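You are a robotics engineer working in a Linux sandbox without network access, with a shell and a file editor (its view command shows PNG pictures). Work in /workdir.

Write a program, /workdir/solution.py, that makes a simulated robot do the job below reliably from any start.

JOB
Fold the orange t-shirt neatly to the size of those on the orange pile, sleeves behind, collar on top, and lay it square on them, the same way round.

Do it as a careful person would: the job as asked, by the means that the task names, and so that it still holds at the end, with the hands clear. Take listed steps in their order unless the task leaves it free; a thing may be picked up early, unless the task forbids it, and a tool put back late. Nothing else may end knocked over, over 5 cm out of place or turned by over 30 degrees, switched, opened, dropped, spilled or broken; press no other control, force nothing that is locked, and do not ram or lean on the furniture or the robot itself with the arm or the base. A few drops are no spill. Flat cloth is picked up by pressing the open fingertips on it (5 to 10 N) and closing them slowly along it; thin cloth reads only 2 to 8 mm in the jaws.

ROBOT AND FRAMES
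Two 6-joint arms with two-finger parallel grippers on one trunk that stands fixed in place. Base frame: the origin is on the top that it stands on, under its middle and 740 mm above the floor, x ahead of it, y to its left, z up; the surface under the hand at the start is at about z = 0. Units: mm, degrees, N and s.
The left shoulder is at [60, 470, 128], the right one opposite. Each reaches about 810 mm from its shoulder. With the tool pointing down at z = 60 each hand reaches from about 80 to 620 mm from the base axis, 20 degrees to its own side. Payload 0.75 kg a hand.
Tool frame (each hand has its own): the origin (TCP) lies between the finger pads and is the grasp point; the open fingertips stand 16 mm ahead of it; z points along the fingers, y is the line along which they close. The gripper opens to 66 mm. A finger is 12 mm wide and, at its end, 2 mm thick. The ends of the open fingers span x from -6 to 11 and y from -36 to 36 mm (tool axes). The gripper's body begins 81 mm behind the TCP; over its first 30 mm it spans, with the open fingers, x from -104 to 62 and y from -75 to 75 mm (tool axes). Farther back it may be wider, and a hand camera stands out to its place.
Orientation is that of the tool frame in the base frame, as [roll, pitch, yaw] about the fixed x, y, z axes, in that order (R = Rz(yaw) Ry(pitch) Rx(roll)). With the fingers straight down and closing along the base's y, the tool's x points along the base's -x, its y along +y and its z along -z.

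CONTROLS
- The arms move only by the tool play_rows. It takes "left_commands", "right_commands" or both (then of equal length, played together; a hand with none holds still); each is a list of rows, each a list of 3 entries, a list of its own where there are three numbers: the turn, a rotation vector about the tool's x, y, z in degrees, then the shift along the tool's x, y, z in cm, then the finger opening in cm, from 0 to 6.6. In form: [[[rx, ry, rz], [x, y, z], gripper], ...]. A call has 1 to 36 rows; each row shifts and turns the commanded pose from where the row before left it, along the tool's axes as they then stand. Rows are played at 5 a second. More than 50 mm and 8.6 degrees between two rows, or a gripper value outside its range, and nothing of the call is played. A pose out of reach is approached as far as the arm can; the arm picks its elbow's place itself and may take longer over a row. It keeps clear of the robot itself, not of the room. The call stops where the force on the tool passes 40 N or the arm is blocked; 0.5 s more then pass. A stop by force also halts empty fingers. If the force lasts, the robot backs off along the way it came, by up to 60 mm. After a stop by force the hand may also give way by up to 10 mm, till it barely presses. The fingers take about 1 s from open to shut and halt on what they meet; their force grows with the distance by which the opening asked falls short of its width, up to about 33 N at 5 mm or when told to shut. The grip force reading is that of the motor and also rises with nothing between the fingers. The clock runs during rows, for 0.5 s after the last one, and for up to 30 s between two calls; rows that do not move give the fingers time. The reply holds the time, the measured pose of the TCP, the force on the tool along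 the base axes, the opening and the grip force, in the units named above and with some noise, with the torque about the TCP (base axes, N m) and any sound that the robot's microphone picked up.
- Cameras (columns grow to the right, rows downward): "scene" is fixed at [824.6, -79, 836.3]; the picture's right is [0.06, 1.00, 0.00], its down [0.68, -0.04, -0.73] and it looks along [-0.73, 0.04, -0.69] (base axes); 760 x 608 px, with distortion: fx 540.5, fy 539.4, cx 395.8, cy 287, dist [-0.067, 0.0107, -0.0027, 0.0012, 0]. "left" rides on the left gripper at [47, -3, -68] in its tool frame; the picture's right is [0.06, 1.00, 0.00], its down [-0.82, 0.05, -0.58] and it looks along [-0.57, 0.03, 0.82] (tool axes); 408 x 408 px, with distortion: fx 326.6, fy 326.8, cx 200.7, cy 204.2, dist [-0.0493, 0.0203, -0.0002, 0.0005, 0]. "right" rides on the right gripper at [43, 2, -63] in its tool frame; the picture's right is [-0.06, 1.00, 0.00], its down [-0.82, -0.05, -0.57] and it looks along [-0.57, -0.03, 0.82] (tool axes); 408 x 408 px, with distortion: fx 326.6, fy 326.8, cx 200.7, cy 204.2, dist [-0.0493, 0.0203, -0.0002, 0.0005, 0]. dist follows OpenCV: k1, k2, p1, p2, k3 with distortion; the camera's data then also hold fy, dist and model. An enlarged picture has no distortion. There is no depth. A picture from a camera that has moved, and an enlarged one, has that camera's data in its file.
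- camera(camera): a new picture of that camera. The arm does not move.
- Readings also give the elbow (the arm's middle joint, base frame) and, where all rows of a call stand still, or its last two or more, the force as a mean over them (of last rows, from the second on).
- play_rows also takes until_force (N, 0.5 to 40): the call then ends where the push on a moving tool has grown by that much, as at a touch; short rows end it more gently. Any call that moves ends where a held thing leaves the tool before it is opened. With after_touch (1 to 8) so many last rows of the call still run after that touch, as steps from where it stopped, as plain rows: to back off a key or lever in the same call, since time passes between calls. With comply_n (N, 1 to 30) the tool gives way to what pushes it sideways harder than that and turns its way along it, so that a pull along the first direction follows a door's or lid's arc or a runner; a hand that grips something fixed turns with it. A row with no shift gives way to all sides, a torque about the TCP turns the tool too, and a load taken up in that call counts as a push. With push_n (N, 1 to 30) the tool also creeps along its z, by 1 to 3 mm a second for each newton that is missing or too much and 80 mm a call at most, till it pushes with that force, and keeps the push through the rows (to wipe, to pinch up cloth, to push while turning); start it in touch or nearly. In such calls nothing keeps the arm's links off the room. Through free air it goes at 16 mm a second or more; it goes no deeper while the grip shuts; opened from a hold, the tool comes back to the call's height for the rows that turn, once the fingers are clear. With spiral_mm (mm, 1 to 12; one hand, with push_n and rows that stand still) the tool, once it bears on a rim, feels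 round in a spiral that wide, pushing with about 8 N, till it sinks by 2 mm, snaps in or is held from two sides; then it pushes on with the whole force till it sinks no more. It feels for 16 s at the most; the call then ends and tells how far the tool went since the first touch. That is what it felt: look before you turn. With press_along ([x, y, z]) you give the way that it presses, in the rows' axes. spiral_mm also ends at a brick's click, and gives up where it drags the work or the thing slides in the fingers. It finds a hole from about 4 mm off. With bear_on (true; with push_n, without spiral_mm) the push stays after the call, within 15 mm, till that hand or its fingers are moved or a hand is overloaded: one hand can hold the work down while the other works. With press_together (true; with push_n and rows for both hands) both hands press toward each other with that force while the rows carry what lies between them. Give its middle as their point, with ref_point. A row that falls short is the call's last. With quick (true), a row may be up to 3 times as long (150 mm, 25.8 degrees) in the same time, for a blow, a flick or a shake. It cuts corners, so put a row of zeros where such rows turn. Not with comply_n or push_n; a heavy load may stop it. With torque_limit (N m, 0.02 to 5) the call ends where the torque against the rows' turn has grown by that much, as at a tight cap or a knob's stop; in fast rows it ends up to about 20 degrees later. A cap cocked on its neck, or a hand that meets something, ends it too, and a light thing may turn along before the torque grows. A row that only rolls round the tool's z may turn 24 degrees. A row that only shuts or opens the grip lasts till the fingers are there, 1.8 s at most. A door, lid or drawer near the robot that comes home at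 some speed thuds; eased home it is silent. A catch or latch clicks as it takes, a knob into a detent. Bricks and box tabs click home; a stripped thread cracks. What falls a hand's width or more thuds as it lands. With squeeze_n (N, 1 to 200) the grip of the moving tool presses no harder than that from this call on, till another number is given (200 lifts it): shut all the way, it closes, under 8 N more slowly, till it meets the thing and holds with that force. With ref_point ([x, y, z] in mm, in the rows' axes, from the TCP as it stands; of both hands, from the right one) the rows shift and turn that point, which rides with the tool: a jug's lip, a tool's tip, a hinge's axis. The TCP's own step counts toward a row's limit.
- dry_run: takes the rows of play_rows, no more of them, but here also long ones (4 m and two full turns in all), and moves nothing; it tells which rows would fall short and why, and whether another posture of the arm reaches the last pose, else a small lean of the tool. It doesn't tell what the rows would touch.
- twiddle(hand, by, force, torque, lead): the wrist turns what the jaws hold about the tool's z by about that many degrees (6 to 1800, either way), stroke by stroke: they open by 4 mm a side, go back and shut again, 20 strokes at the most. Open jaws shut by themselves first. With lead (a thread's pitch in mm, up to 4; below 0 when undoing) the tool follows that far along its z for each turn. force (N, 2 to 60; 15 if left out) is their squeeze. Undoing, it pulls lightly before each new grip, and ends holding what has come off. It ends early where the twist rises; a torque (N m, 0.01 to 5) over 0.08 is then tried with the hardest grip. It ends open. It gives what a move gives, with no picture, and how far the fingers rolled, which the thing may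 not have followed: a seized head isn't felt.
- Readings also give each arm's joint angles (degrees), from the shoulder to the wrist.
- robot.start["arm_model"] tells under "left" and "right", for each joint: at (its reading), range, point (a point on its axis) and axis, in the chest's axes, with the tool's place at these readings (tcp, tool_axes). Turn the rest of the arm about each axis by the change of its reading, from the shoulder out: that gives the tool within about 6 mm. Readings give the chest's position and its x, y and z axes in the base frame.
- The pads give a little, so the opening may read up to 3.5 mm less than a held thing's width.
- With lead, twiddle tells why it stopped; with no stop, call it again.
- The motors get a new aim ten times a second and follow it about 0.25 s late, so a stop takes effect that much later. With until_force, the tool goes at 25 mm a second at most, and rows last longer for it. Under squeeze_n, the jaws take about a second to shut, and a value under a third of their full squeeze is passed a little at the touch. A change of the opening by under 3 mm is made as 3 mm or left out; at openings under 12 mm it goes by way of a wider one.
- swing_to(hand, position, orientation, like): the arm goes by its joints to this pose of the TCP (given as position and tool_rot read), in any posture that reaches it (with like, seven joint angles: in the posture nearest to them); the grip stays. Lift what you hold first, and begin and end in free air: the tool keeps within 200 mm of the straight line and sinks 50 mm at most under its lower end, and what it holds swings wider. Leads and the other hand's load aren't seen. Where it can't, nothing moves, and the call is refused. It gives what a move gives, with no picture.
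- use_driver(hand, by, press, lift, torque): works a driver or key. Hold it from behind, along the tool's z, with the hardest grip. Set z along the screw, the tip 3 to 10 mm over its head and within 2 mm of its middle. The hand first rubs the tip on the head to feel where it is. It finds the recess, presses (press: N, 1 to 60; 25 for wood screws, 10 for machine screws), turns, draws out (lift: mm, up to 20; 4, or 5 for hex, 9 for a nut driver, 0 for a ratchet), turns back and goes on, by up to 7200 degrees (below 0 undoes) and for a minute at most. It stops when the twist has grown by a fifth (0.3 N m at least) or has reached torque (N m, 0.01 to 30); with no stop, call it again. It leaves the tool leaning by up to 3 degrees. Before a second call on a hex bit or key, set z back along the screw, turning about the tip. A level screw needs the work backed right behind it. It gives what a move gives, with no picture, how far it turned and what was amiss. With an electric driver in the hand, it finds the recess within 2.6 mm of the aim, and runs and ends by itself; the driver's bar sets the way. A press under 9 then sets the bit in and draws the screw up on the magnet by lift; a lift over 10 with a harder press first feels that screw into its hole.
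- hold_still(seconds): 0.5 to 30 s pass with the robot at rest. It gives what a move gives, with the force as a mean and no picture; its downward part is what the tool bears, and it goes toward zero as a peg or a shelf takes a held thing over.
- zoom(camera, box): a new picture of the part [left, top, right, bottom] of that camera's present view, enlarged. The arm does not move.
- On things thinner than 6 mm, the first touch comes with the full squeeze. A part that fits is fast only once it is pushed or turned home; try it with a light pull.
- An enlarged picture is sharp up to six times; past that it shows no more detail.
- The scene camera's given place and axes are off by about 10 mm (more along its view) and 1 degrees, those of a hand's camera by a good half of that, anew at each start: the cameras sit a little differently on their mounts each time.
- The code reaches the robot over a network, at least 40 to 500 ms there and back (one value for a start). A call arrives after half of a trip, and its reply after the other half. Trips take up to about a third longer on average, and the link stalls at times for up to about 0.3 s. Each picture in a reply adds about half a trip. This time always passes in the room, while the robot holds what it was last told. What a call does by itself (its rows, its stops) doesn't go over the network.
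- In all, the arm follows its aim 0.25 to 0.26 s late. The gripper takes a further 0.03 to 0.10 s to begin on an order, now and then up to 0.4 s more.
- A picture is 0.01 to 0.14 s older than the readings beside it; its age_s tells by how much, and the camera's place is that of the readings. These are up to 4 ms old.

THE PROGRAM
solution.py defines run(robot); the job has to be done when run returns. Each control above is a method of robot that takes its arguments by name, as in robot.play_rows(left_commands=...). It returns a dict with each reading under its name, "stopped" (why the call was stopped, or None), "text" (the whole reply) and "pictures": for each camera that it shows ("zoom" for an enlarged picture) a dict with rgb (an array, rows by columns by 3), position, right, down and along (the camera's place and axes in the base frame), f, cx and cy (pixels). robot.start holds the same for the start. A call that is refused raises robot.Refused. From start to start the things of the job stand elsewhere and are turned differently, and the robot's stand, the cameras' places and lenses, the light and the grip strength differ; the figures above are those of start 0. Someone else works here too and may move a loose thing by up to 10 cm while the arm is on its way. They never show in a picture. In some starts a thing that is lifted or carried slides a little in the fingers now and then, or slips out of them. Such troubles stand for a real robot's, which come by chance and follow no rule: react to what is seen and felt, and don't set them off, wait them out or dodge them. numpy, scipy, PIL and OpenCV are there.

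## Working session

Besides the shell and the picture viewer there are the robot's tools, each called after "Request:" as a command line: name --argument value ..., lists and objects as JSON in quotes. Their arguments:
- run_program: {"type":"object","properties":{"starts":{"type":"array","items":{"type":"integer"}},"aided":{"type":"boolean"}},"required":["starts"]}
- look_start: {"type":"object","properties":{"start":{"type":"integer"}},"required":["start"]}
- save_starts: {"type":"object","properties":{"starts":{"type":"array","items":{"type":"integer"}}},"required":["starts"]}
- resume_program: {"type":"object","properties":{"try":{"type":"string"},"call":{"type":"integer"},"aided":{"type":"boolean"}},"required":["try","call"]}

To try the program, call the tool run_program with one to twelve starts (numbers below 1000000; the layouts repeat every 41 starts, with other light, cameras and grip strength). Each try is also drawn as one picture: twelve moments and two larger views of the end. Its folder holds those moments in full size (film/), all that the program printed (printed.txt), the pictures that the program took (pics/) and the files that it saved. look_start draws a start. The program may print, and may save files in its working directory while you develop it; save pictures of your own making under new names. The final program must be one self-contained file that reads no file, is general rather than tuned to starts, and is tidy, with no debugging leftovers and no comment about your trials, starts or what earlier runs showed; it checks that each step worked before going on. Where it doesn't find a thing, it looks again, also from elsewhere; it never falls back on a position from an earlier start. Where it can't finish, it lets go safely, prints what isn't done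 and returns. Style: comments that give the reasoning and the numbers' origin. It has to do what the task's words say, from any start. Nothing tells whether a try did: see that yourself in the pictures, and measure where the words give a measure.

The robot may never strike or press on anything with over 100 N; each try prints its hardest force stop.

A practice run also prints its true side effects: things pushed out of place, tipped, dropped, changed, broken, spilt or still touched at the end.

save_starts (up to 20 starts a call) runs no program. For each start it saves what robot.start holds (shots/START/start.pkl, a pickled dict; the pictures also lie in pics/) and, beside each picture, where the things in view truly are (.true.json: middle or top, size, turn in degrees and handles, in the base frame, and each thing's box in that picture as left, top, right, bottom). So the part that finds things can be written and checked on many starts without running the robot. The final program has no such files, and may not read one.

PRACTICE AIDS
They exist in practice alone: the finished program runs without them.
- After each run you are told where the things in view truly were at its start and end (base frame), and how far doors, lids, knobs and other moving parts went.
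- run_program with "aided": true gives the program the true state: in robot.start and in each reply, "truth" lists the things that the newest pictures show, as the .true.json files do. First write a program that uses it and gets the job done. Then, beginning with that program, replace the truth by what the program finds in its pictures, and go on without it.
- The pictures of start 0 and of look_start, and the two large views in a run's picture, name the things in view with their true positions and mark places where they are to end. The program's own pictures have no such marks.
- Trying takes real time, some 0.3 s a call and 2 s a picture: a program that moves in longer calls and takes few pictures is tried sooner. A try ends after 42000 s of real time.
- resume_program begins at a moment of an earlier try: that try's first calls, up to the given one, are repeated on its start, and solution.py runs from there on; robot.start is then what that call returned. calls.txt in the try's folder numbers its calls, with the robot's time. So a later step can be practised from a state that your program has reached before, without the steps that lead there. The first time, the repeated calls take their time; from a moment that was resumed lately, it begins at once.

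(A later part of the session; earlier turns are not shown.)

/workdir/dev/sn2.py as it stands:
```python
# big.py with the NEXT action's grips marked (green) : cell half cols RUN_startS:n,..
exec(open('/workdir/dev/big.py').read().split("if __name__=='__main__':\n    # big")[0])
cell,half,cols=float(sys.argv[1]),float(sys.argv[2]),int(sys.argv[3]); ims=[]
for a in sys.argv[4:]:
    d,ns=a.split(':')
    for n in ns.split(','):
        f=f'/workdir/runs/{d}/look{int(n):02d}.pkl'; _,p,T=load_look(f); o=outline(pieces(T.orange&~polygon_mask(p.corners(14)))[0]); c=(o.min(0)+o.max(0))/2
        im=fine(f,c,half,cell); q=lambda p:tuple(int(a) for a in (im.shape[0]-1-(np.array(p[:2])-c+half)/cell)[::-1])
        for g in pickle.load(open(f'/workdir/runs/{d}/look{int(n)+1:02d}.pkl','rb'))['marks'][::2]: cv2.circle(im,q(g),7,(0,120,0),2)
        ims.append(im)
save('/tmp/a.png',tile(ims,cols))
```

View /tmp/a.png

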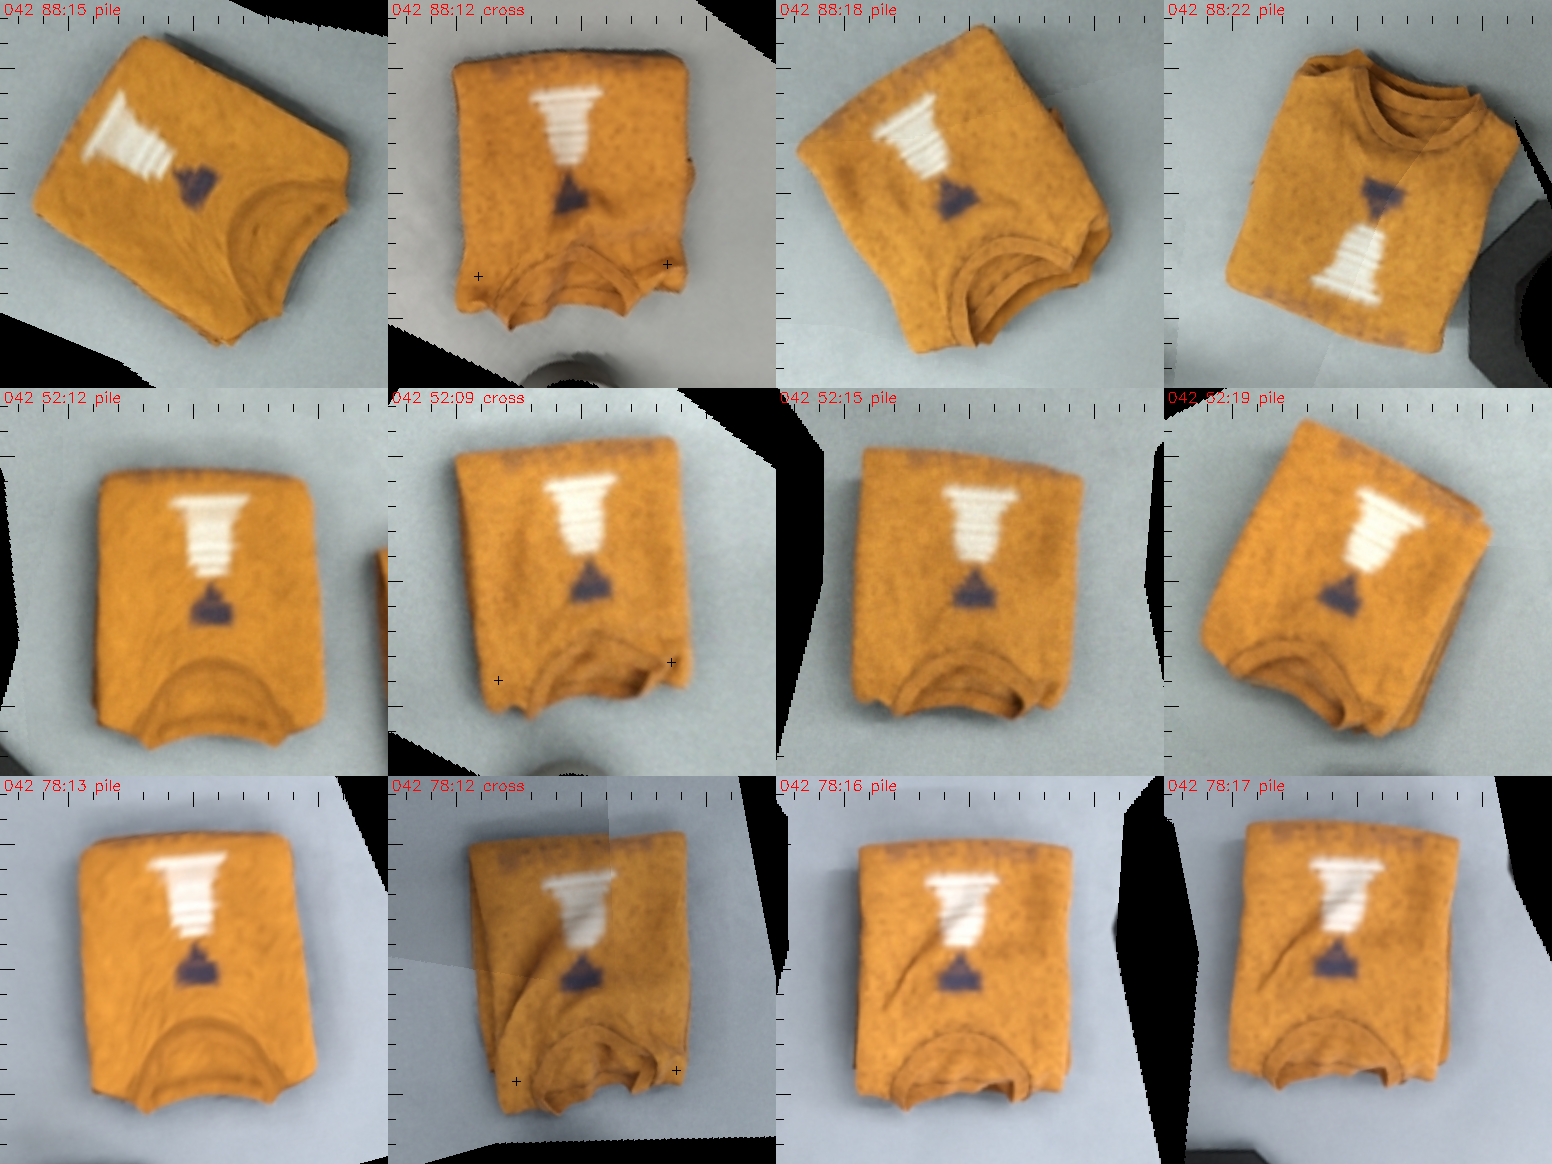

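```bash
cd /workdir/dev; awk '/^LOOK 34/,0' ../runs/042_start104/log.txt | cut -c1-260 | head -30; echo ...; awk '/^LOOK 25/,/^LOOK 26/' ../runs/042_start104/log.txt | cut -c1-260 | head -16; echo ...; awk '/^LOOK 14/,/^LOOK 16/' ../runs/042_start104/log.txt | cut -c1-230 | grep -v "real [0-3] " | head -30; cat k.py | sed -n 95,328p
```

```text
LOOK 34 across 2 t 1440.2 07:10 []
  area 93 match 0.88 front -1 marks [None, None]
CARRY hem 0.41 {'left': (array([  97.4, -105.2,    0. ,  186.7]), array([111. , 142.5,  12. ,  90. ])), 'right': (array([369.9, -73.1,   0. , 186.7]), array([ 111. , -143.5,   12. ,   90. ]))}
  play t=1448.7 rows 36 sim 8.5 real 47 l tip [333.  108.2 218.1] err [-0.6  8.  -2.9] F [-5.2  6.5 -5. ] w 36.0/0
  play t=1450.9 rows 8 sim 2.2 real 13 l tip [  99.3 -101.4   84.8] err [ 1.8  3.8 -0.2] F [-1.  14.4 -1.6] w 36.0/0
  play t=1456.2 rows 23 sim 5.3 real 30 r tip [376.  -76.9  91.7] err [ 6.2 -3.7  6.8] F [-6.6 -7.8 -2.5] w 36.0/0
  play t=1457.2 rows 2 sim 1.0 real 6 l tip [ 102.9 -100.7   21.5] err [ 5.5  4.4 -6.5] F [ -0.1 -11.1   0.4] w 36.0/0 r tip [379.2 -72.3  40.1] err [ 9.3  0.7 12.1] F [1.  1.7 3.4] w 36.0/0
  play t=1458.8 rows 4 sim 1.6 real 10 l tip [  99.5 -103.2    4.9] err [7.9 1.7 1.4] F [ 1.2 -4.4  1.3] w 36.0/0 r tip [369.1 -76.6   0.8] err [11.6  1.1 13.8] F [2.4 2.2 6.7] w 35.9/0
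  play t=1460.9 rows 1 sim 2.1 real 16 l tip [  99.3 -102.9    4.6] err [7.7 2.  1.1] F [ 1.4 -7.1  3.6] w 3.6/32 r tip [367.2 -72.5   0.6] err [ 9.6  4.9 13.6] F [4.7 5.3 6.4] w 2.9/32
pinched [('left', array([  99.3, -102.9,    4.6]), array([  97.4, -105.2,   -0. ]), 3.6), ('right', array([367.2, -72.5,   0.6]), array([369.9, -73.1,   0. ]), 2.9)]
  play t=1466.4 rows 36 sim 5.5 real 48 l tip [560.4 137.9 419.4] err [204.3   5.8 158.9] F [-1.2 -1.3  1.2] w 3.4/32 r tip [ 577.6 -142.2  426.5] err [220.   -8.9 168.4] F [-1.9  1.8  0.2] w 2.7/33
TROUBLE right hand out of reach, approached as far as the arm can row 24 (row 24: the arm is stretched; short by 5.0 mm and 1.0 degrees)
BLOCKED right hand out of reach, approached as far as the arm can
  play t=1469.5 rows 12 sim 3.1 real 20 l tip [554.   99.  140.4] err [ -7.2 -37.2  39.7] F [  5.2 -14.   19.1] w 3.6/32
  play t=1470.5 rows 1 sim 1.0 real 8 l tip [572.8 147.4 105.3] err [12.1  9.5  5.2] F [ 1.6 -0.7  2.8] w 19.6/0 r tip [ 590.9 -149.8  410.9] err [ 13.5  -7.2 -15.2] F [ 2.8  1.1 -1.1] w 19.9/0
  play t=1472.2 rows 5 sim 1.7 real 5 l tip [561.2 155.1 188.8] err [ 10.3  11.3 -12.6] F [ 6.2 -3.7  0.4] w 19.6/0 r tip [ 590.7 -149.8  411.3] err [ 13.3  -7.2 -14.8] F [2.6 0.1 0.1] w 19.9/0
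  play t=1475.8 rows 15 sim 3.6 real 2 l tip [304.6 425.3 270.2] err [4.4 5.3 0.2] F [ 4.4 -1.8  3.2] w 66.0/0
  play t=1479.4 rows 15 sim 3.6 real 2 r tip [ 303.7 -418.9  265.4] err [ 3.8  1.  -4.5] F [4.9 0.4 3.5] w 66.0/0
  play t=1482.6 rows 12 sim 3.2 real 2 l tip [246.5  81.7 479. ] err [ 6.   6.9 -5.6] F [-6.   5.7 -8.9] w 66.0/0
  play t=1483.4 rows 1 sim 0.8 real 0 l tip [246.5  81.4 479.4] err [ 6.1  6.6 -5.2] F [-6.   5.2 -8.7] w 66.0/0
  play t=1485.2 rows 4 sim 1.8 real 1 l tip [ 96.9  76.4 424.4] err [ 8.7  1.  -7.6] F [ 2.3 -5.9  7. ] w 66.0/0
  play t=1486.0 rows 1 sim 0.8 real 0 l tip [ 97.2  76.4 422.9] err [ 9.  1. -9.] F [ 3.  -5.4  5.8] w 66.0/0
  play t=1488.4 rows 7 sim 2.4 real 1 l tip [363.  -50.9 303.2] err [ 4.8  8.7 -7.3] F [-7.7  8.6 -5.7] w 66.0/0
  play t=1489.2 rows 1 sim 0.8 real 0 l tip [363.7 -51.6 304.1] err [ 5.4  8.  -6.5] F [-5.6  7.3 -4. ] w 66.0/0
  play t=1490.8 rows 3 sim 1.6 real 1 l tip [474.8 -34.2 218.2] err [ 5.8  7.2 -7.2] F [-9.2  9.8 -3.7] w 66.0/0
  play t=1491.6 rows 1 sim 0.8 real 0 l tip [475.3 -34.4 218.9] err [ 6.3  7.  -6.5] F [-7.6  7.2 -3.7] w 66.0/0
  play t=1497.0 rows 22 sim 5.4 real 3 r tip [ 313.5 -413.7  471. ] err [-2.2 -2.9 -5.7] F [-2.6 -3.1 -7.2] w 66.0/0
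  play t=1497.8 rows 1 sim 0.8 real 0 r tip [ 313.6 -413.8  471.3] err [-2.1 -3.1 -5.4] F [-2.  -2.7 -6.6] w 66.0/0
  play t=1501.6 rows 14 sim 3.8 real 2 l tip [414.7 418.2 449.2] err [ 1.3  9.9 -2.3] F [5.7 0.6 7.2] w 66.0/0
  play t=1502.5 rows 1 sim 0.9 real 0 l tip [413.5 418.5 448.7] err [ 0.2 10.2 -2.8] F [4.5 0.4 4.2] w 66.0/0
...
LOOK 25 side+1 3 t 1107.1 06:48 []
  side 1 hem_x 13 [104.3  -6.6] 5.2 over [-13. -12.  -9.  -8.  -7.  -7.  -7.  -7.  -6.  -5.  -7.  -8.  -7.  -1.   0.  -1.  -2.  -3.  -2.  -3.  -5.  -5.  -6.  -7.  -8.  -7.  -6.   1.   9.  16.]
  side -1 hem_x 9 [104.3  -6.6] 5.2 over [ 51.  52.  54.  57.  59.  59.  59.  59.  58.  60.  62.  60.  59.  67.  67.  68.  66.  67.  66.  66.  99. 108. 115. 118. 124. 131. 135. 138.  69. -56.]
  grips [[  9.  153.   48. ]
 [318.  234.  -22.7]]
CARRY side-1 0.85 {'left': (array([ 126.5, -151.2,    0. ,    5.2]), array([119.9, -78.5,  14. ,   5.2])), 'right': (array([ 441.6, -203.8,    0. ,    5.2]), array([421.2,  20. ,  14. ,   5.2]))}
  play t=1110.7 rows 12 sim 3.6 real 2 l tip [ 176.  -148.9  111.9] err [48.8  3.3 26.9] F [-4.   6.9 -0.2] w 36.0/0
TROUBLE left hand out of reach, approached as far as the arm can row 11 (row 11: the arm is stretched; short by 12.0 mm and 1.0 degrees)
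BLOCKED left hand out of reach, approached as far as the arm can
  play t=1112.5 rows 1 sim 1.8 real 1 l tip [ 176.2 -148.5  111. ] err [ 0.3  0.3 -0.9] F [-1.6  4.2  0.4] w 20.0/0 r tip [ 301.9 -421.2  274.3] err [ 2.1 -1.4  4.3] F [1.7 1.3 1. ] w 20.0/0
  play t=1114.2 rows 5 sim 1.7 real 1 l tip [ 176.4 -148.5  111. ] err [ 0.5  0.3 -0.9] F [-2.   3.2  0.6] w 20.0/0 r tip [ 300.6 -422.1  370.2] err [ 0.7 -2.3  5.2] F [-4.4 -2.2 -5.6] w 20.0/0
  play t=1118.2 rows 17 sim 4.0 real 3 l tip [303.  422.9 262.6] err [ 3.   3.3 -7.5] F [ 3.5 -0.9  3.4] w 66.0/0
  play t=1119.5 rows 3 sim 1.3 real 1 r tip [ 306.2 -419.   279.6] err [6.3 0.8 9.7] F [ 5.8 -0.3  3.5] w 66.0/0
  play t=1125.0 rows 24 sim 5.5 real 3 l tip [263.6 112.2 447.2] err [-0.4 10.1 -4.1] F [-1.4  6.1 -6.4] w 66.0/0
  play t=1125.8 rows 1 sim 0.8 real 0 l tip [264.  111.6 448. ] err [-0.   9.5 -3.3] F [-1.4  6.1 -7.6] w 66.0/0
  play t=1129.6 rows 14 sim 3.8 real 2 r tip [378.3 -46.2 369.3] err [ 5.5 -4.5  4.9] F [-6.1 -7.1 -6.7] w 66.0/0
...
LOOK 14 side-1 2 t 655.1 06:16 []
  side -1 hem_x 11 [110.3  -0.7] 0.0 over [-30. -30. -27. -23. -20. -16. -14.  -9.  -7.  -6.  -5.  -2.  -2.   6.   4.   4.   3.   3.   1.   1.  -2.  -4.  -4.  -3.  -7.  -9. -11. -11.  -6.  -9.]
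  overhang 92
CARRY draw 0.06 {'left': (array([111.4,  48.8,   0. ,  91.6]), array([68. , 69. , 30. , 91.6])), 'right': (array([120.4, -89. ,   0. ,  91.6]), array([ 68. , -69. ,  30. ,  91.6]))}
  play t=665.9 rows 3 sim 1.3 real 7 l tip [114.6  46.5   6.2] err [  6.7 -12.9  13.9] F [-0.4  0.4 12.9] w 35.8/0 r tip [121.4 -93.3   3.2] err [ 8.3  4.4 13.7] F [ 2.  -9.5 19. ] w 36.1/0
  play t=667.9 rows 1 sim 2.0 real 30 l tip [117.6  45.7   6.5] err [  9.6 -13.6  14.2] F [ 2.6  1.9 11.9] w 4.3/33 r tip [104.6 -92.4   2.6] err [-8.2  5.4 13.1] F [-7.9 -9.  19.3] w 0.0/25
BLOCKED no cloth in the fingers
  play t=670.4 rows 1 sim 2.5 real 41 l tip [111.2  44.8   6.5] err [  3.4 -14.5  14.2] F [-1.8  0.4 12.1] w 20.3/0 r tip [106.1 -92.5   3.1] err [-6.7  5.2 13.6] F [0.  0.2 0.5] w 20.0/0
  play t=672.1 rows 5 sim 1.7 real 19 l tip [108.   72.3  77. ] err [ 0.6  1.2 -7.5] F [ 1.9  0.5 -3.5] w 20.3/0 r tip [ 114.6 -114.3   75.2] err [ 1.6 -4.9 -6.8] F [ 0.1  0.3 -4.5] w 20.0/0
  play t=675.1 rows 12 sim 3.0 real 7 l tip [298.7 413.5 266.6] err [-1.1 -6.3 -3.5] F [-0.8 -0.5 -3.1] w 65.7/0
LOOK 15 draw 2 t 687.5 06:18 []
  shoulders [422. 420.] [ 47.7 -12.8] 0.6 [70. 84. 85. 87. 78. 86. 84.] [62. 83. 90. 88. 86. 83. 84.] [ 65. -63.]
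CARRY cross 0.10 {'left': (array([ 409.3,   56. ,    0. , -269.4]), array([ 166.4,   53.4,   22. , -269.4])), 'right': (array([ 410.7,  -72. ,    0. , -269.4]), array([ 167.8,  -74.6,   22. , -269.4]))}
  play t=699.3 rows 4 sim 1.4 real 11 l tip [408.   50.1   7.7] err [  1.5 -16.5  20.4] F [ 0.1 -1.5 13. ] w 51.1/0 r tip [411.3 -72.1   7.6] err [ 8.   4.7 18.5] F [ 3.7  1.9 10.5] w 51.6/0
  play t=705.0 rows 1 sim 5.7 real 106 l tip [413.2  53.9   6.5] err [  6.5 -12.7  19.2] F [ 0.9 -0.6 10.3] w 3.8/8 r tip [412.2 -73.6   6.2] err [ 8.8  3.2 17.1] F [-0.5  0.7  8.8] w 3.4/33
pinched [('left', array([413.2,  53.9,   6.5]), array([409.3,  56. ,   0. ]), 3.8), ('right', array([412.2, -73.6,   6.2]), array([410.7, -72. ,   0. ]), 3.4)]
  play t=710.7 rows 25 sim 5.7 real 93 l tip [168.9  50.5  25.7] err [ 2.4 -2.9  3.6] F [-0.1  6.4  0.8] w 3.5/8 r tip [172.  -72.4  28.2] err [4.1 2.1 6. ] F [-0.4  1.   3.1] w 3.0/32
  play t=712.0 rows 1 sim 1.3 real 20 l tip [169.3  50.3  25.4] err [ 2.8 -3.1  3.3] F [1.2 4.2 1.6] w 35.5/0 r tip [172.2 -72.7  26.7] err [4.3 1.8 4.5] F [-1.3  2.   1.1] w 36.0/0
  play t=713.7 rows 5 sim 1.7 real 21 l tip [155.7  65.2 102.9] err [ 3.7 -1.3 -5.3] F [ 1.  -0.1 -4.4] w 35.5/0 r tip [160.1 -91.6 103. ] err [ 6.5 -3.6 -5.3] F [ 0.6 -1.1 -5.1] w 36.0/0
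  play t=718.0 rows 18 sim 4.3 real 4 l tip [299.8 414.8 266.2] err [-0.  -5.1 -3.8] F [-0.7 -1.3 -3.9] w 65.5/0
LOOK 16 cross 2 t 729.6 06:23 []
    forearm = waist @ turn(1, q[..., 1] + q[..., 2])
    wrist = elbow + FOREARM * forearm[..., 2]
    axes = forearm @ turn(2, q[..., 3]) @ turn(1, q[..., 4]) @ turn(2, q[..., 5])
    return elbow, wrist, wrist + HAND * axes[..., 2], axes


def inverse(hand, tcp, axes):
    """Joint angles for tool poses; out of reach they show a straight elbow."""
    wrist = tcp - HAND * axes[..., 2] - SHOULDER[hand]
    span = np.clip(np.linalg.norm(wrist, axis=-1), 20, UPPER_ARM + FOREARM - 1e-6)
    waist = np.degrees(np.arctan2(wrist[..., 1], wrist[..., 0]))
    upper = np.degrees(np.arctan2(np.hypot(wrist[..., 0], wrist[..., 1]), wrist[..., 2])
                       - np.arccos((UPPER_ARM**2 + span**2 - FOREARM**2) / (2 * UPPER_ARM * span)))
    bend = np.degrees(np.arccos((span**2 - UPPER_ARM**2 - FOREARM**2) / (2 * UPPER_ARM * FOREARM)))
    rest = np.swapaxes(turn(2, waist) @ turn(1, upper + bend), -1, -2) @ axes
    wrist_angles = np.degrees([np.arctan2(rest[..., 1, 2], rest[..., 0, 2]),
                               np.arccos(np.clip(rest[..., 2, 2], -1, 1)),
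                               np.arctan2(rest[..., 2, 1], -rest[..., 2, 0])])
    return np.stack([waist, upper - KINK, bend + KINK, *wrist_angles], -1)


def fingertip(hand, q):
    _, _, tcp, axes = forward(hand, q)
    return tcp + axes @ FINGERTIP


def balls(hand, q):
    """Centres (..., ball, 3) of the balls that stand for the hand and the forearm."""
    elbow, wrist, tcp, axes = forward(hand, q)
    on_hand = tcp[..., None, :] + HAND_BALLS[:, :3] @ np.swapaxes(axes, -1, -2)
    on_arm = elbow[..., None, :] + np.linspace(0, 0.8, 5)[:, None] * (wrist - elbow)[..., None, :]
    return np.concatenate([on_hand, on_arm], -2)


def allowed(hand, q, leeway=0.0):
    """Within the joint ranges and clear of the pole, the arm's foot, the table and the walls."""
    centres = balls(hand, q)
    x, y, z = np.moveaxis(centres, -1, 0)
    # By height, how far from the pole's axis and from its own the robot keeps an arm, as dry_run tells.
    pole = np.where(z + BALL_RADII > POLE_HEAD[0], POLE_HEAD[1] + 12, np.interp(z, [40, 100, 220], [72, 56, 42]))
    foot = np.interp(z, [200, 260], [125, 90])
    off_foot = np.hypot(x - SHOULDER[hand][0], y - SHOULDER[hand][1]) > foot + BALL_RADII - leeway
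    return (((q >= JOINT_MIN) & (q <= JOINT_MAX)).all(-1)
            & (np.hypot(x, y) > pole + BALL_RADII - leeway / 2).all(-1)
            & ((y - BALL_RADII > FREE_Y[0] - leeway) & (y + BALL_RADII < FREE_Y[1] + leeway)).all(-1)
            & off_foot[..., :len(HAND_BALLS)].all(-1)
            & (z > BALL_RADII + 6)[..., :len(HAND_BALLS) - 2].all(-1))


def reaches(hand, tips, axes, bend):
    """For many poses of the fingertips at once: whether the arm gets there with its elbow bent this much."""
    q = inverse(hand, tips - axes @ FINGERTIP, axes)
    good = ((q >= JOINT_MIN) & (q <= JOINT_MAX)).all(-1) & (q[..., 2] > bend)
    good[good] = allowed(hand, q[good])
    return good


def arm_gap(postures):
    """The least gap between the two arms, over one or many postures of each."""
    gaps = distance(balls('left', postures['left'])[..., :, None, :], balls('right', postures['right'])[..., None, :, :])
    return (gaps - BALL_RADII[:, None] - BALL_RADII).min()


def tool_axes(yaw, lean=0.0, tilt=0.0):
    """Fingers down, closing across the heading yaw; lean swings them toward that heading
    (the fingertips stay level), tilt to its left."""
    return turn(2, yaw) @ turn(0, tilt) @ turn(1, -np.asarray(lean, float)) @ np.diag([-1.0, 1.0, -1.0])


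def posture(hand, tip, yaw, level=False, lean=0.0, tilt=0.0, before=None):
    """Joint angles that put the fingertips at tip, as near to the given lean and tilt as the
    arm allows, or None. With level, the tilt is kept exactly. No joint swings far from the
    posture before, so that the hand goes round a straight wrist on one side."""
    def follows(q):
        return before is None or np.abs(q - before).max(-1) < 100

    axes = tool_axes(yaw, lean, tilt)
    q = inverse(hand, tip - axes @ FINGERTIP, axes)
    if q[2] > 42 and allowed(hand, q) and follows(q):
        return q
    leans, tilts = np.meshgrid(np.arange(-55.0, 56, 5) if level else np.arange(-80.0, 81, 5),
                               [0.0] if level else np.arange(-70.0, 71, 7))
    leans, tilts = leans.ravel(), tilts.ravel()
    axes = tool_axes(yaw, leans, tilt + tilts)
    q = inverse(hand, tip - axes @ FINGERTIP, axes)
    # A nearly straight elbow follows poorly, so some lean is the smaller evil.
    cost = (leans - lean)**2 + 2 * tilts**2 + 2 * np.maximum(42 - q[:, 2], 0)**2
    within = np.nonzero(((q >= JOINT_MIN) & (q <= JOINT_MAX)).all(1) & follows(q))[0]
    good = within[allowed(hand, q[within])]
    return q[good[np.argmin(cost[good])]] if len(good) else None


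def shifted(hand, q, shift):
    """The posture with the hand shifted, but not turned."""
    _, _, tcp, axes = forward(hand, q)
    return inverse(hand, tcp + shift, axes)


def between(q_from, q_to, count=12):
    return q_from + np.linspace(0, 1, count + 1)[1:, None] * (q_to - q_from)


class Blocked(Exception):
    """A move was stopped or fell short."""


class Arms:
    """Moves the arms by true joint angles: the readings plus the offsets from calibration."""

    def __init__(self, robot):
        self.robot = robot
        self.reply = robot.start
        self.offset = {hand: np.zeros(6) for hand in HANDS}
        self.commanded = {hand: self.read_pose(hand) for hand in HANDS}
        self.opening = {hand: min(FULLY_OPEN, robot.start[hand + '_width']) for hand in HANDS}
        self.holding = set()
        self.park = {hand: posture(hand, np.array([300.0, 420.0 * SIDE[hand], 270.0]), 0.0) for hand in HANDS}

    def read_pose(self, hand):
        return (np.array(self.reply[hand + '_position'], float),
                Rotation.from_euler('xyz', self.reply[hand + '_tool_rot'], degrees=True).as_matrix())

    def read_joints(self, hand):
        # The pose is read more finely than the joint angles are.
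        return inverse(hand, *self.read_pose(hand))

    def joints(self, hand):
        return self.read_joints(hand) + self.offset[hand]

    def aim(self, hand):
        return inverse(hand, *self.commanded[hand]) + self.offset[hand]

    def tip(self, hand):
        return fingertip(hand, self.joints(hand))

    def width(self, hand):
        return self.reply[hand + '_width']

    def play(self, steps):
        """steps: a list of (aims, opening, pace). aims gives some hands joint angles, opening
        is in mm for these hands (None keeps it) and pace is the longest shift of a row."""
        hands = [hand for hand in HANDS if any(hand in aims for aims, _, _ in steps)]
        now = {hand: self.aim(hand) for hand in hands}
        poses = {hand: [self.commanded[hand]] for hand in hands}
        openings = {hand: [] for hand in hands}
        for aims, opening, pace in steps:
            goal = {**now, **aims}
            count = 1
            while True:
                ahead = {hand: forward(hand, between(now[hand], goal[hand], count) - self.offset[hand])[2:] for hand in hands}
                excess = max(self._excess(*ahead[hand], *poses[hand][-1], min(pace, ROW_MM)) for hand in hands)
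                if excess <= 1:
                    break
                if count > 200:
                    raise Blocked('the arm is not where its joints say')
                count = int(np.ceil(count * excess))
            for hand in hands:
                if opening is not None and hand in aims:
                    self.opening[hand] = opening
                poses[hand] += zip(*ahead[hand])
                openings[hand] += [self.opening[hand]] * count
            now = goal
        total = len(openings[hands[0]])
        for first in range(0, total, 36):
            last = min(first + 36, total)
            rows = {hand + '_commands': [self._row(poses[hand][i], poses[hand][i + 1], openings[hand][i])
                                         for i in range(first, last)] for hand in hands}
            t0, c0 = time.time(), self.reply['clock']  #D
            try:
                self.reply = self.robot.play_rows(**rows)
            except self.robot.Refused as refusal:
                raise Blocked(str(refusal)) from refusal
            trouble = self.reply['stopped'] or next((key for key in self.reply if 'out of reach' in key), None)
            for hand in hands:
                self.commanded[hand] = self.read_pose(hand) if trouble else poses[hand][last]
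            log('  play t=%.1f rows %d sim %.1f real %.0f' % (self.reply['clock'], last - first, self.reply['clock'] - c0, time.time() - t0), *['%s tip %s err %s F %s w %.1f/%.0f' % (h[0], self.tip(h), self.read_pose(h)[0] - poses[h][last][0], np.array(self.reply[h + '_force']), self.width(h), self.reply[h + '_finger_force']) for h in hands])  #D
            if trouble:
                log('TROUBLE', trouble, self.reply.get(trouble))  #D
                raise Blocked(trouble)

    @staticmethod
    def _excess(tcp, axes, tcp_before, axes_before, mm):
        """How many times as long as allowed the longest of the rows through these poses is."""
        shifts = distance(tcp, np.vstack([tcp_before, tcp[:-1]]))
        turns = Rotation.from_matrix(np.swapaxes(np.vstack([axes_before[None], axes[:-1]]), 1, 2) @ axes).magnitude()
        return max(shifts.max() / mm, np.degrees(turns.max()) / ROW_DEGREES)

    @staticmethod
    def _row(before, after, opening):
        turned = Rotation.from_matrix(before[1].T @ after[1]).as_rotvec(degrees=True)
        shift = before[1].T @ (after[0] - before[0])
        return [turned.tolist(), (shift / 10).tolist(), float(opening) / 10]

    def keeps_apart(self, postures):
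        """Whether these postures keep the arms clear of each other, or at least no nearer than now."""
        now = {hand: self.aim(hand) for hand in HANDS}
        return arm_gap({**now, **postures}) > min(ARM_GAP, arm_gap(now) - 2)

    def route(self, hand, goal, floor=130.0):
        """Postures that lead the empty hand to goal, high over the table, or None."""
        start = self.aim(hand)
        ends = fingertip(hand, np.array([start, goal]))
        raised = [np.r_[q[0], -12, 75, q[3:]] for q in (start, goal)]
        lifted_first = start - [0, 10, 0, 0, 0, 0]
        for stops in ([goal], [lifted_first, goal], [raised[1], goal], [*raised, goal], [self.park[hand], goal],
                      [raised[0], self.park[hand], raised[1], goal]):
            path = np.vstack([between(a, b) for a, b in zip([start] + stops, stops)])[1:]
            tips = fingertip(hand, path)
            # From a low end the fingertips climb to the floor at 1 in 3 or steeper.
            lowest = np.minimum((ends[:, 2] + distance(tips[:, None, :2], ends[:, :2]) / 3).min(1) - 12, floor)
            if allowed(hand, path, leeway=12).all() and self.keeps_apart({hand: path}) and (tips[:, 2] > lowest).all():
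                return stops
        return None

    def travel(self, hand, goal, opening=FULLY_OPEN):
        stops = self.route(hand, goal)
        if stops is None:
            return False
        if np.abs(goal - self.aim(hand)).max() > 0.5 or opening != self.opening[hand]:
            self.play([({hand: q}, opening, ROW_MM) for q in stops])
        return True

    def go_park(self, *hands):
        """Parks these hands, or both. Whichever has a free way goes first; where none has, each
        goes as far as the robot lets it."""
        waiting = list(hands or HANDS)
        for free_way in (True, True, False, True, True, False):
            for hand in list(waiting):
                with suppress(Blocked):
                    if not free_way:
                        self.play([({hand: self.aim(hand) - [0, 10, 0, 0, 0, 0]}, FULLY_OPEN, ROW_MM),
                                   ({hand: self.park[hand]}, FULLY_OPEN, ROW_MM)])
                    if self.travel(hand, self.park[hand]):
                        waiting.remove(hand)
```

```bash
cd /workdir/dev; python sn2.py 1.9 290 5 042_start104:8,12,13,14,15,16,24,25,26,27,28,29,33 && cp /tmp/a.png /tmp/b.png; python big.py 1.9 290 5 042_start104:34; python - <<'P'
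import cv2,numpy as np
a,b=cv2.imread('/tmp/a.png'),cv2.imread('/tmp/b.png'); h=a.shape[0]
b[-h:,3*h:4*h]=a[:,:h]; cv2.imwrite('/tmp/a.png',b)
P
```

```text
(no output)
```

View /tmp/a.png

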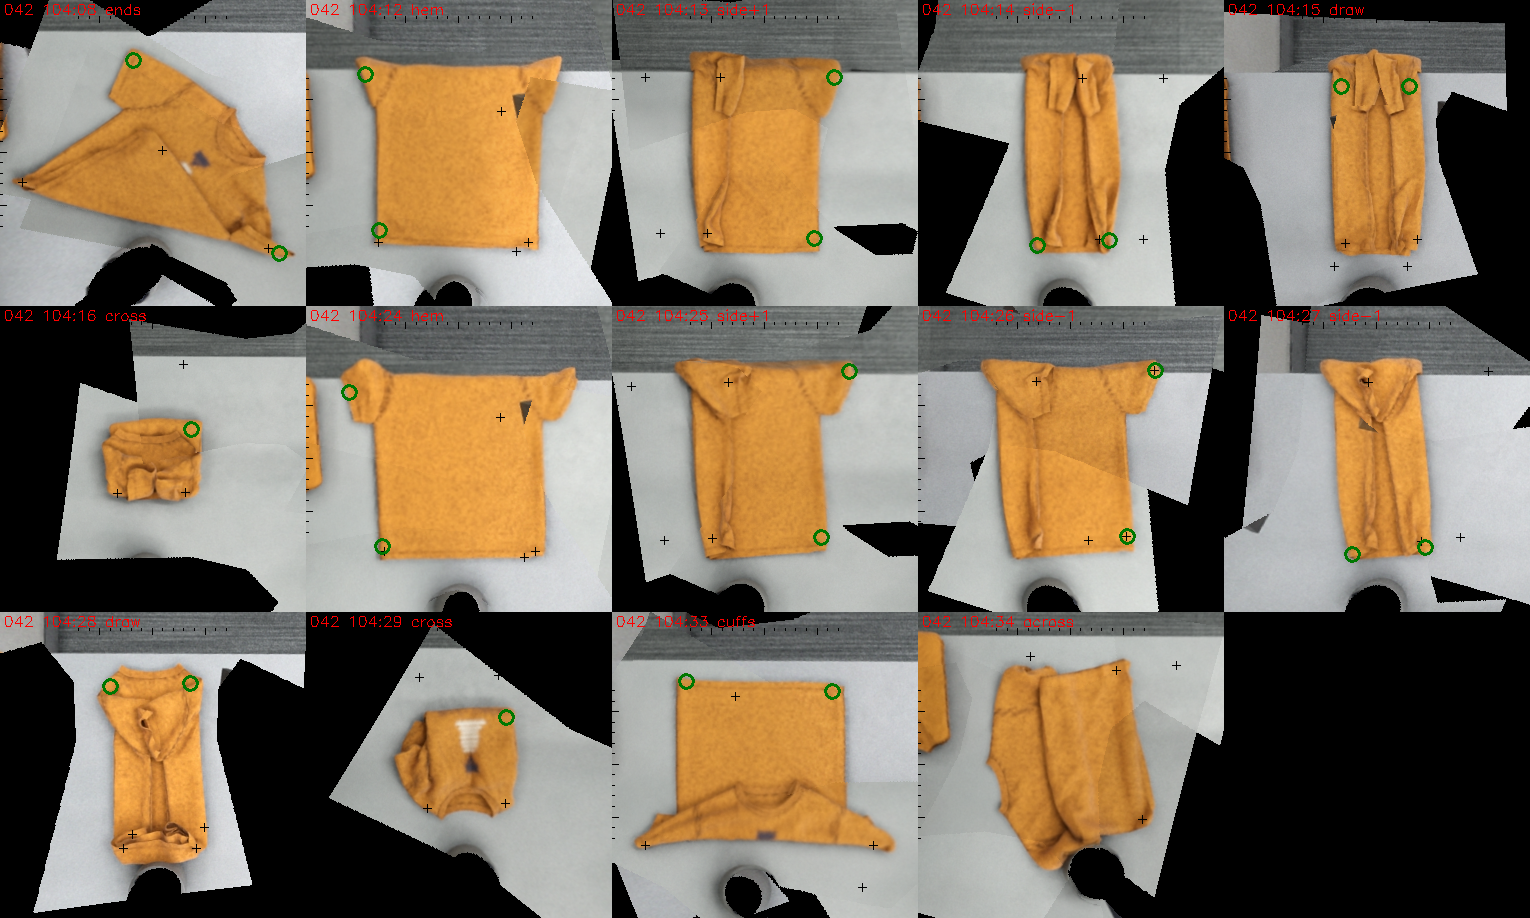

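```bash
cd /workdir/dev; sed -n 1,94p k.py; grep -h calibrated -A3 ../runs/042_start104/log.txt | cut -c1-400; grep -h "TROUBLE" ../runs/04[2]*/log.txt ../runs/03[89]*/log.txt | cut -c1-220
```

```text
from contextlib import suppress
from functools import cache, partial
from itertools import product

import cv2
import numpy as np
from scipy import ndimage
from scipy.optimize import least_squares
from scipy.sparse import csr_matrix
from scipy.sparse.csgraph import dijkstra
from scipy.spatial.transform import Rotation
import pickle, time  #D
_log = open('log.txt', 'a')  #D
np.set_printoptions(precision=1, suppress=True, linewidth=200)  #D
def log(*a): print(*a, file=_log, flush=True)  #D
def dump(name, x): pickle.dump(x, open(name + '.pkl', 'wb'))  #D

# ---------------------------------------------------------------------------
# The arms
# ---------------------------------------------------------------------------

HANDS = ('left', 'right')
SIDE = {'left': 1, 'right': -1}
SHOULDER = {hand: np.array([60.0, 470.0 * SIDE[hand], 128.0]) for hand in HANDS}
# Link lengths, the upper arm's kink and the joint ranges, as in arm_model.
UPPER_ARM, FOREARM, HAND, KINK = 305.9, 300.0, 199.7, 11.2
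# The ranges are cut by the 5 degrees that a reading may be off. The elbow stays bent and
# the wrist on one side of straight, so that the arm never passes a singular posture.
JOINT_MIN = np.array([-170.0, -99.0, 24.0, -160.0, 14.0, -169.0])
JOINT_MAX = np.array([170.0, 67.0, 172.0, 160.0, 121.0, 169.0])
FINGERTIP = np.array([2.5, 0.0, 16.0])  # middle of the fingers' ends, tool frame
FULLY_OPEN = 66.0
# Balls (x, y, z, radius; tool frame) round the finger rail, the motor, the camera,
# the wrist, the fingers and their tips.
HAND_BALLS = np.array([[0, 55, -100, 28], [0, -55, -100, 28], [-72, 0, -100, 36], [42, 0, -82, 28],
                       [0, 0, -120, 42], [0, 0, -195, 45], [0, 0, -40, 30], [0, 0, 4, 24]], float)
ARM_BALL = 36.0
BALL_RADII = np.r_[HAND_BALLS[:, 3], np.full(5, ARM_BALL)]
ARM_GAP = 20.0            # the robot refuses to bring the two arms' balls nearer than about 15 mm
POLE_RADIUS = 28.0        # the trunk, a pole on the base axis
POLE_FOOT_RADIUS = 50.0
POLE_HEAD = (540.0, 95.0)  # above this height its head stands out this far
ARM_FOOT_RADIUS = 120.0
TABLE_HALF_WIDTH = 540.0  # the table reaches at least as far as the arms' feet
WALL_GAP = 80.0           # a wall may stand this little beyond its end
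# From and to which y the arms may move; it grows on the pile's side.
FREE_Y = np.array([-1, 1]) * (TABLE_HALF_WIDTH + WALL_GAP)
ROW_MM, ROW_DEGREES = 48.0, 8.3  # just under what play_rows allows for a row


def turn(axis, degrees):
    """Rotation matrices about the x (0), y (1) or z (2) axis."""
    angle = np.radians(np.asarray(degrees, float))
    i, j = (axis + 1) % 3, (axis + 2) % 3
    matrix = np.zeros(angle.shape + (3, 3))
    matrix[..., axis, axis] = 1
    matrix[..., i, i] = matrix[..., j, j] = np.cos(angle)
    matrix[..., j, i] = np.sin(angle)
    matrix[..., i, j] = -np.sin(angle)
    return matrix


def unit(vector):
    return vector / np.linalg.norm(vector, axis=-1, keepdims=True)


def heading(vector):
    return np.degrees(np.arctan2(vector[1], vector[0]))


def toward(degrees):
    return np.array([np.cos(np.radians(degrees)), np.sin(np.radians(degrees))])


def left_of(vector):
    return np.array([-vector[1], vector[0]])


def wrap(degrees):
    return (degrees + 180) % 360 - 180


def directions_of(degrees):
    return np.moveaxis(toward(degrees), 0, -1)


def distance(a, b):
    return np.linalg.norm(np.asarray(a, float) - b, axis=-1)


def forward(hand, q):
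    """Elbow, wrist, TCP and tool axes for joint angles q (..., 6)."""
    waist = turn(2, q[..., 0])
    elbow = SHOULDER[hand] + UPPER_ARM * (waist @ turn(1, q[..., 1] + KINK))[..., 2]
calibrated 4377 0.680776393567752 {'left': array([-0.2,  0.4, -0.6, -0.5, -0.3, -3.1,  0.3, -0.3, -0.3, -1.1, -2.1,  9.2]), 'right': array([ 0.3,  0.2,  0.2, -2. , -0.2,  2.1,  0. , -0. , -0.1,  7.8,  6.6,  3.5]), 'scene': array([ 0. ,  0. ,  0. ,  0. ,  0. ,  0. ,  0.7, -0.5,  0.2, -9.2,  0.5,  9.7])}
pile [269.5 103.8 166.2] 180 x 224 edge 440.0 []
  play t=137.2 rows 1 sim 11.2 real 6 l tip [300.6 414.9 274.4] err [ 0.7 -4.9  4.4] F [-0.7 -0.9 -0.1] w 66.0/0
  play t=138.0 rows 1 sim 0.8 real 1 r tip [ 296.8 -419.9  269.4] err [-3.1  0.1 -0.6] F [-0.7  1.3 -1.7] w 66.0/0
TROUBLE stopped in row 5 (left hand): the arm was blocked; the commanded pose is now the measured one None
TROUBLE left hand out of reach, approached as far as the arm can row 11 (row 11: the arm is stretched; short by 12.0 mm and 1.0 degrees)
TROUBLE right hand out of reach, approached as far as the arm can row 24 (row 24: the arm is stretched; short by 5.0 mm and 1.0 degrees)
TROUBLE stopped in row 9 (left hand): the force on the tool passed its limit at 129 N (the readings are from after the stop); the commanded pose is now the measured one None
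TROUBLE stopped in row 12 (left hand): the held thing left the tool; the commanded pose is now the measured one None
TROUBLE stopped in row 10 (left hand): the held thing left the tool; the commanded pose is now the measured one None
TROUBLE stopped in row 12 (left hand): the held thing left the tool; the commanded pose is now the measured one None
TROUBLE right hand out of reach, approached as far as the arm can row 11 (row 11: the arm would meet the other arm; short by 28.0 mm and 2.0 degrees)
TROUBLE stopped in row 10 (left hand): the held thing left the tool; the commanded pose is now the measured one None
TROUBLE stopped in row 12 (left hand): the held thing left the tool; the commanded pose is now the measured one None
TROUBLE left hand out of reach, approached as far as the arm can row 2 (row 2: the arm would meet the other arm; short by 39.0 mm and 4.0 degrees)
TROUBLE stopped in row 12 (left hand): the held thing left the tool; the commanded pose is now the measured one None
TROUBLE right hand out of reach, approached as far as the arm can row 2 (row 2: the arm is stretched; short by 24.0 mm and 7.0 degrees)
```

```bash
cd /workdir/dev; awk '/LAID/,0' ../runs/042_start84/log.txt | grep "push to\|seen\|HOME\|BLOCK" | cut -c1-150 | paste - - ; grep -m2 "^pile" ../runs/042_start84/log.txt; awk '/LAID/,0' ../runs/042_start52/log.txt | grep "push to\|seen\|HOME\|BLOCK" | cut -c1-150 | paste - -; awk '/LAID/,0' ../runs/042_start74/log.txt | grep "push to\|seen\|HOME\|BLOCK" | cut -c1-150 | paste - -
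```

```text
  push to [376.9 321.7 159.1] total 3.6 lean 16.0	  seen [382.  331.2 157. ] 181 x 227 expected [376.9 321.7 159.1]
  push to [363.8 295.6 149. ] total 3.5 lean 16.0	  seen [365.4 291.7 148.1] 181 x 227 expected [363.8 295.6 149. ]
  push to [387.7 324.9 144.1] total 3.8 lean 16.0	  seen [390.7 329.8 141.7] 181 x 226 expected [387.7 324.9 144.1]
  push to [364.9 299.3 137.7] total 3.4 lean 16.0	  seen [368.7 290.4 139.6] 181 x 228 expected [364.9 299.3 137.7]
  push to [342.7 260.  139.6] total 4.2 lean 16.0	  seen [338.7 255.9 142.4] 181 x 228 expected [342.7 260.  139.6]
  push to [364.3 300.9 158.4] total 4.1 lean 16.0	  seen [364.7 309.2 161.8] 182 x 235 expected [364.3 300.9 158.4]
  push to [374.5 348.  169.8] total 4.1 lean 16.0	  seen [373.3 355.3 170.4] 181 x 230 expected [374.5 348.  169.8]
  push to [343.1 260.3 154.4] total 4.4 lean 16.0	  seen [341.4 256.7 157.5] 181 x 227 expected [343.1 260.3 154.4]
  push to [392.9 369.5 153.5] total 4.4 lean 16.0	  seen [399.4 371.4 151.7] 187 x 226 expected [392.9 369.5 153.5]
  push to [418.3 406.7 151.7] total 4.4 lean 16.0	  seen [421.9 412.5 148.4] 179 x 225 expected [418.3 406.7 151.7]
  push to [352.1 324.9 144.4] total 3.7 lean 16.0	  seen [354.5 317.  145.9] 179 x 229 expected [352.1 324.9 144.4]
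  push to [302.6 246.  141.9] total 4.4 lean 16.0	  seen [296.1 245.2 145. ] 180 x 232 expected [302.6 246.  141.9]
  push to [336.7 336.4 157. ] total 3.8 lean 16.0	  seen [341.3 342.1 155.9] 183 x 233 expected [336.7 336.4 157. ]
  push to [320.7 307.9 151.9] total 3.8 lean 16.0	  seen [324.7 303.2 152.6] 181 x 232 expected [320.7 307.9 151.9]
  push to [307.6 267.1 156.6] total 4.0 lean 16.0	  seen [306.9 261.2 159.9] 180 x 227 expected [307.6 267.1 156.6]
  push to [260.3 284.1 147.9] total 3.5 lean 16.0	  seen [252.8 282.5 148.1] 181 x 223 expected [260.3 284.1 147.9]
  push to [305.6 352.9 148.1] total 2.3 lean 16.0	  seen [306.9 359.8 143.8] 180 x 223 expected [305.6 352.9 148.1]
  HOME 0.71 [306.1 349.  150.3] [306.9 359.8 143.8]	
pile [310.2 346.6 150.6] 181 x 230 edge 586.0 []
pile [306.1 349.  150.3] 184 x 222 edge 586.0 []
  push to [383.5 443.5 164.8] total 4.6 lean 16.0	  seen [393.5 451.  161.8] 175 x 213 expected [383.5 443.5 164.8]
  push to [380.9 413.  161.8] total 4.9 lean 16.0	  seen [380.4 400.7 163.6] 178 x 215 expected [380.9 413.  161.8]
  push to [395.7 437.6 151.6] total 4.7 lean 16.0	  seen [402.8 443.  146.6] 175 x 208 expected [395.7 437.6 151.6]
  push to [324.8 483.5 158.6] total 3.7 lean 16.0	  seen [322.9 492.3 155.9] 184 x 214 expected [324.8 483.5 158.6]
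  HOME 0.95 [313.2 475.9 153.5] [322.9 492.3 155.9]	
  push to [ 263.6  -40.3 -102.7] total 7.5 lean 16.0	  seen [ 260.3  -23.2 -102.6] 170 x 221 expected [ 263.6  -40.3 -102.7]
  push to [ 326.7 -234.6  -42.6] total 5.8 lean 32.0	  seen [ 324.1 -240.6  -52.2] 175 x 216 expected [ 326.7 -234.6  -42.6]
  push to [ 157.6 -155.1    7.8] total 4.3 lean 16.0	  seen [ 150.4 -132.6   -4.6] 176 x 223 expected [ 157.6 -155.1    7.8]
  push to [ 190.4 -133.     3.4] total 3.8 lean 16.0	  seen [ 202.7 -139.     1.7] 171 x 213 expected [ 190.4 -133.     3.4]
  push to [ 206.7 -178.8    9.7] total 3.0 lean 16.0	  seen [ 206.6 -190.9    9.9] 173 x 211 expected [ 206.7 -178.8    9.7]
  push to [ 179.  -195.7    9.9] total 1.6 lean 16.0	  seen [ 172.  -193.6   13.3] 170 x 223 expected [ 179.  -195.7    9.9]
  HOME 0.20 [ 172.5 -190.1   11.5] [ 172.  -193.6   13.3]	
```

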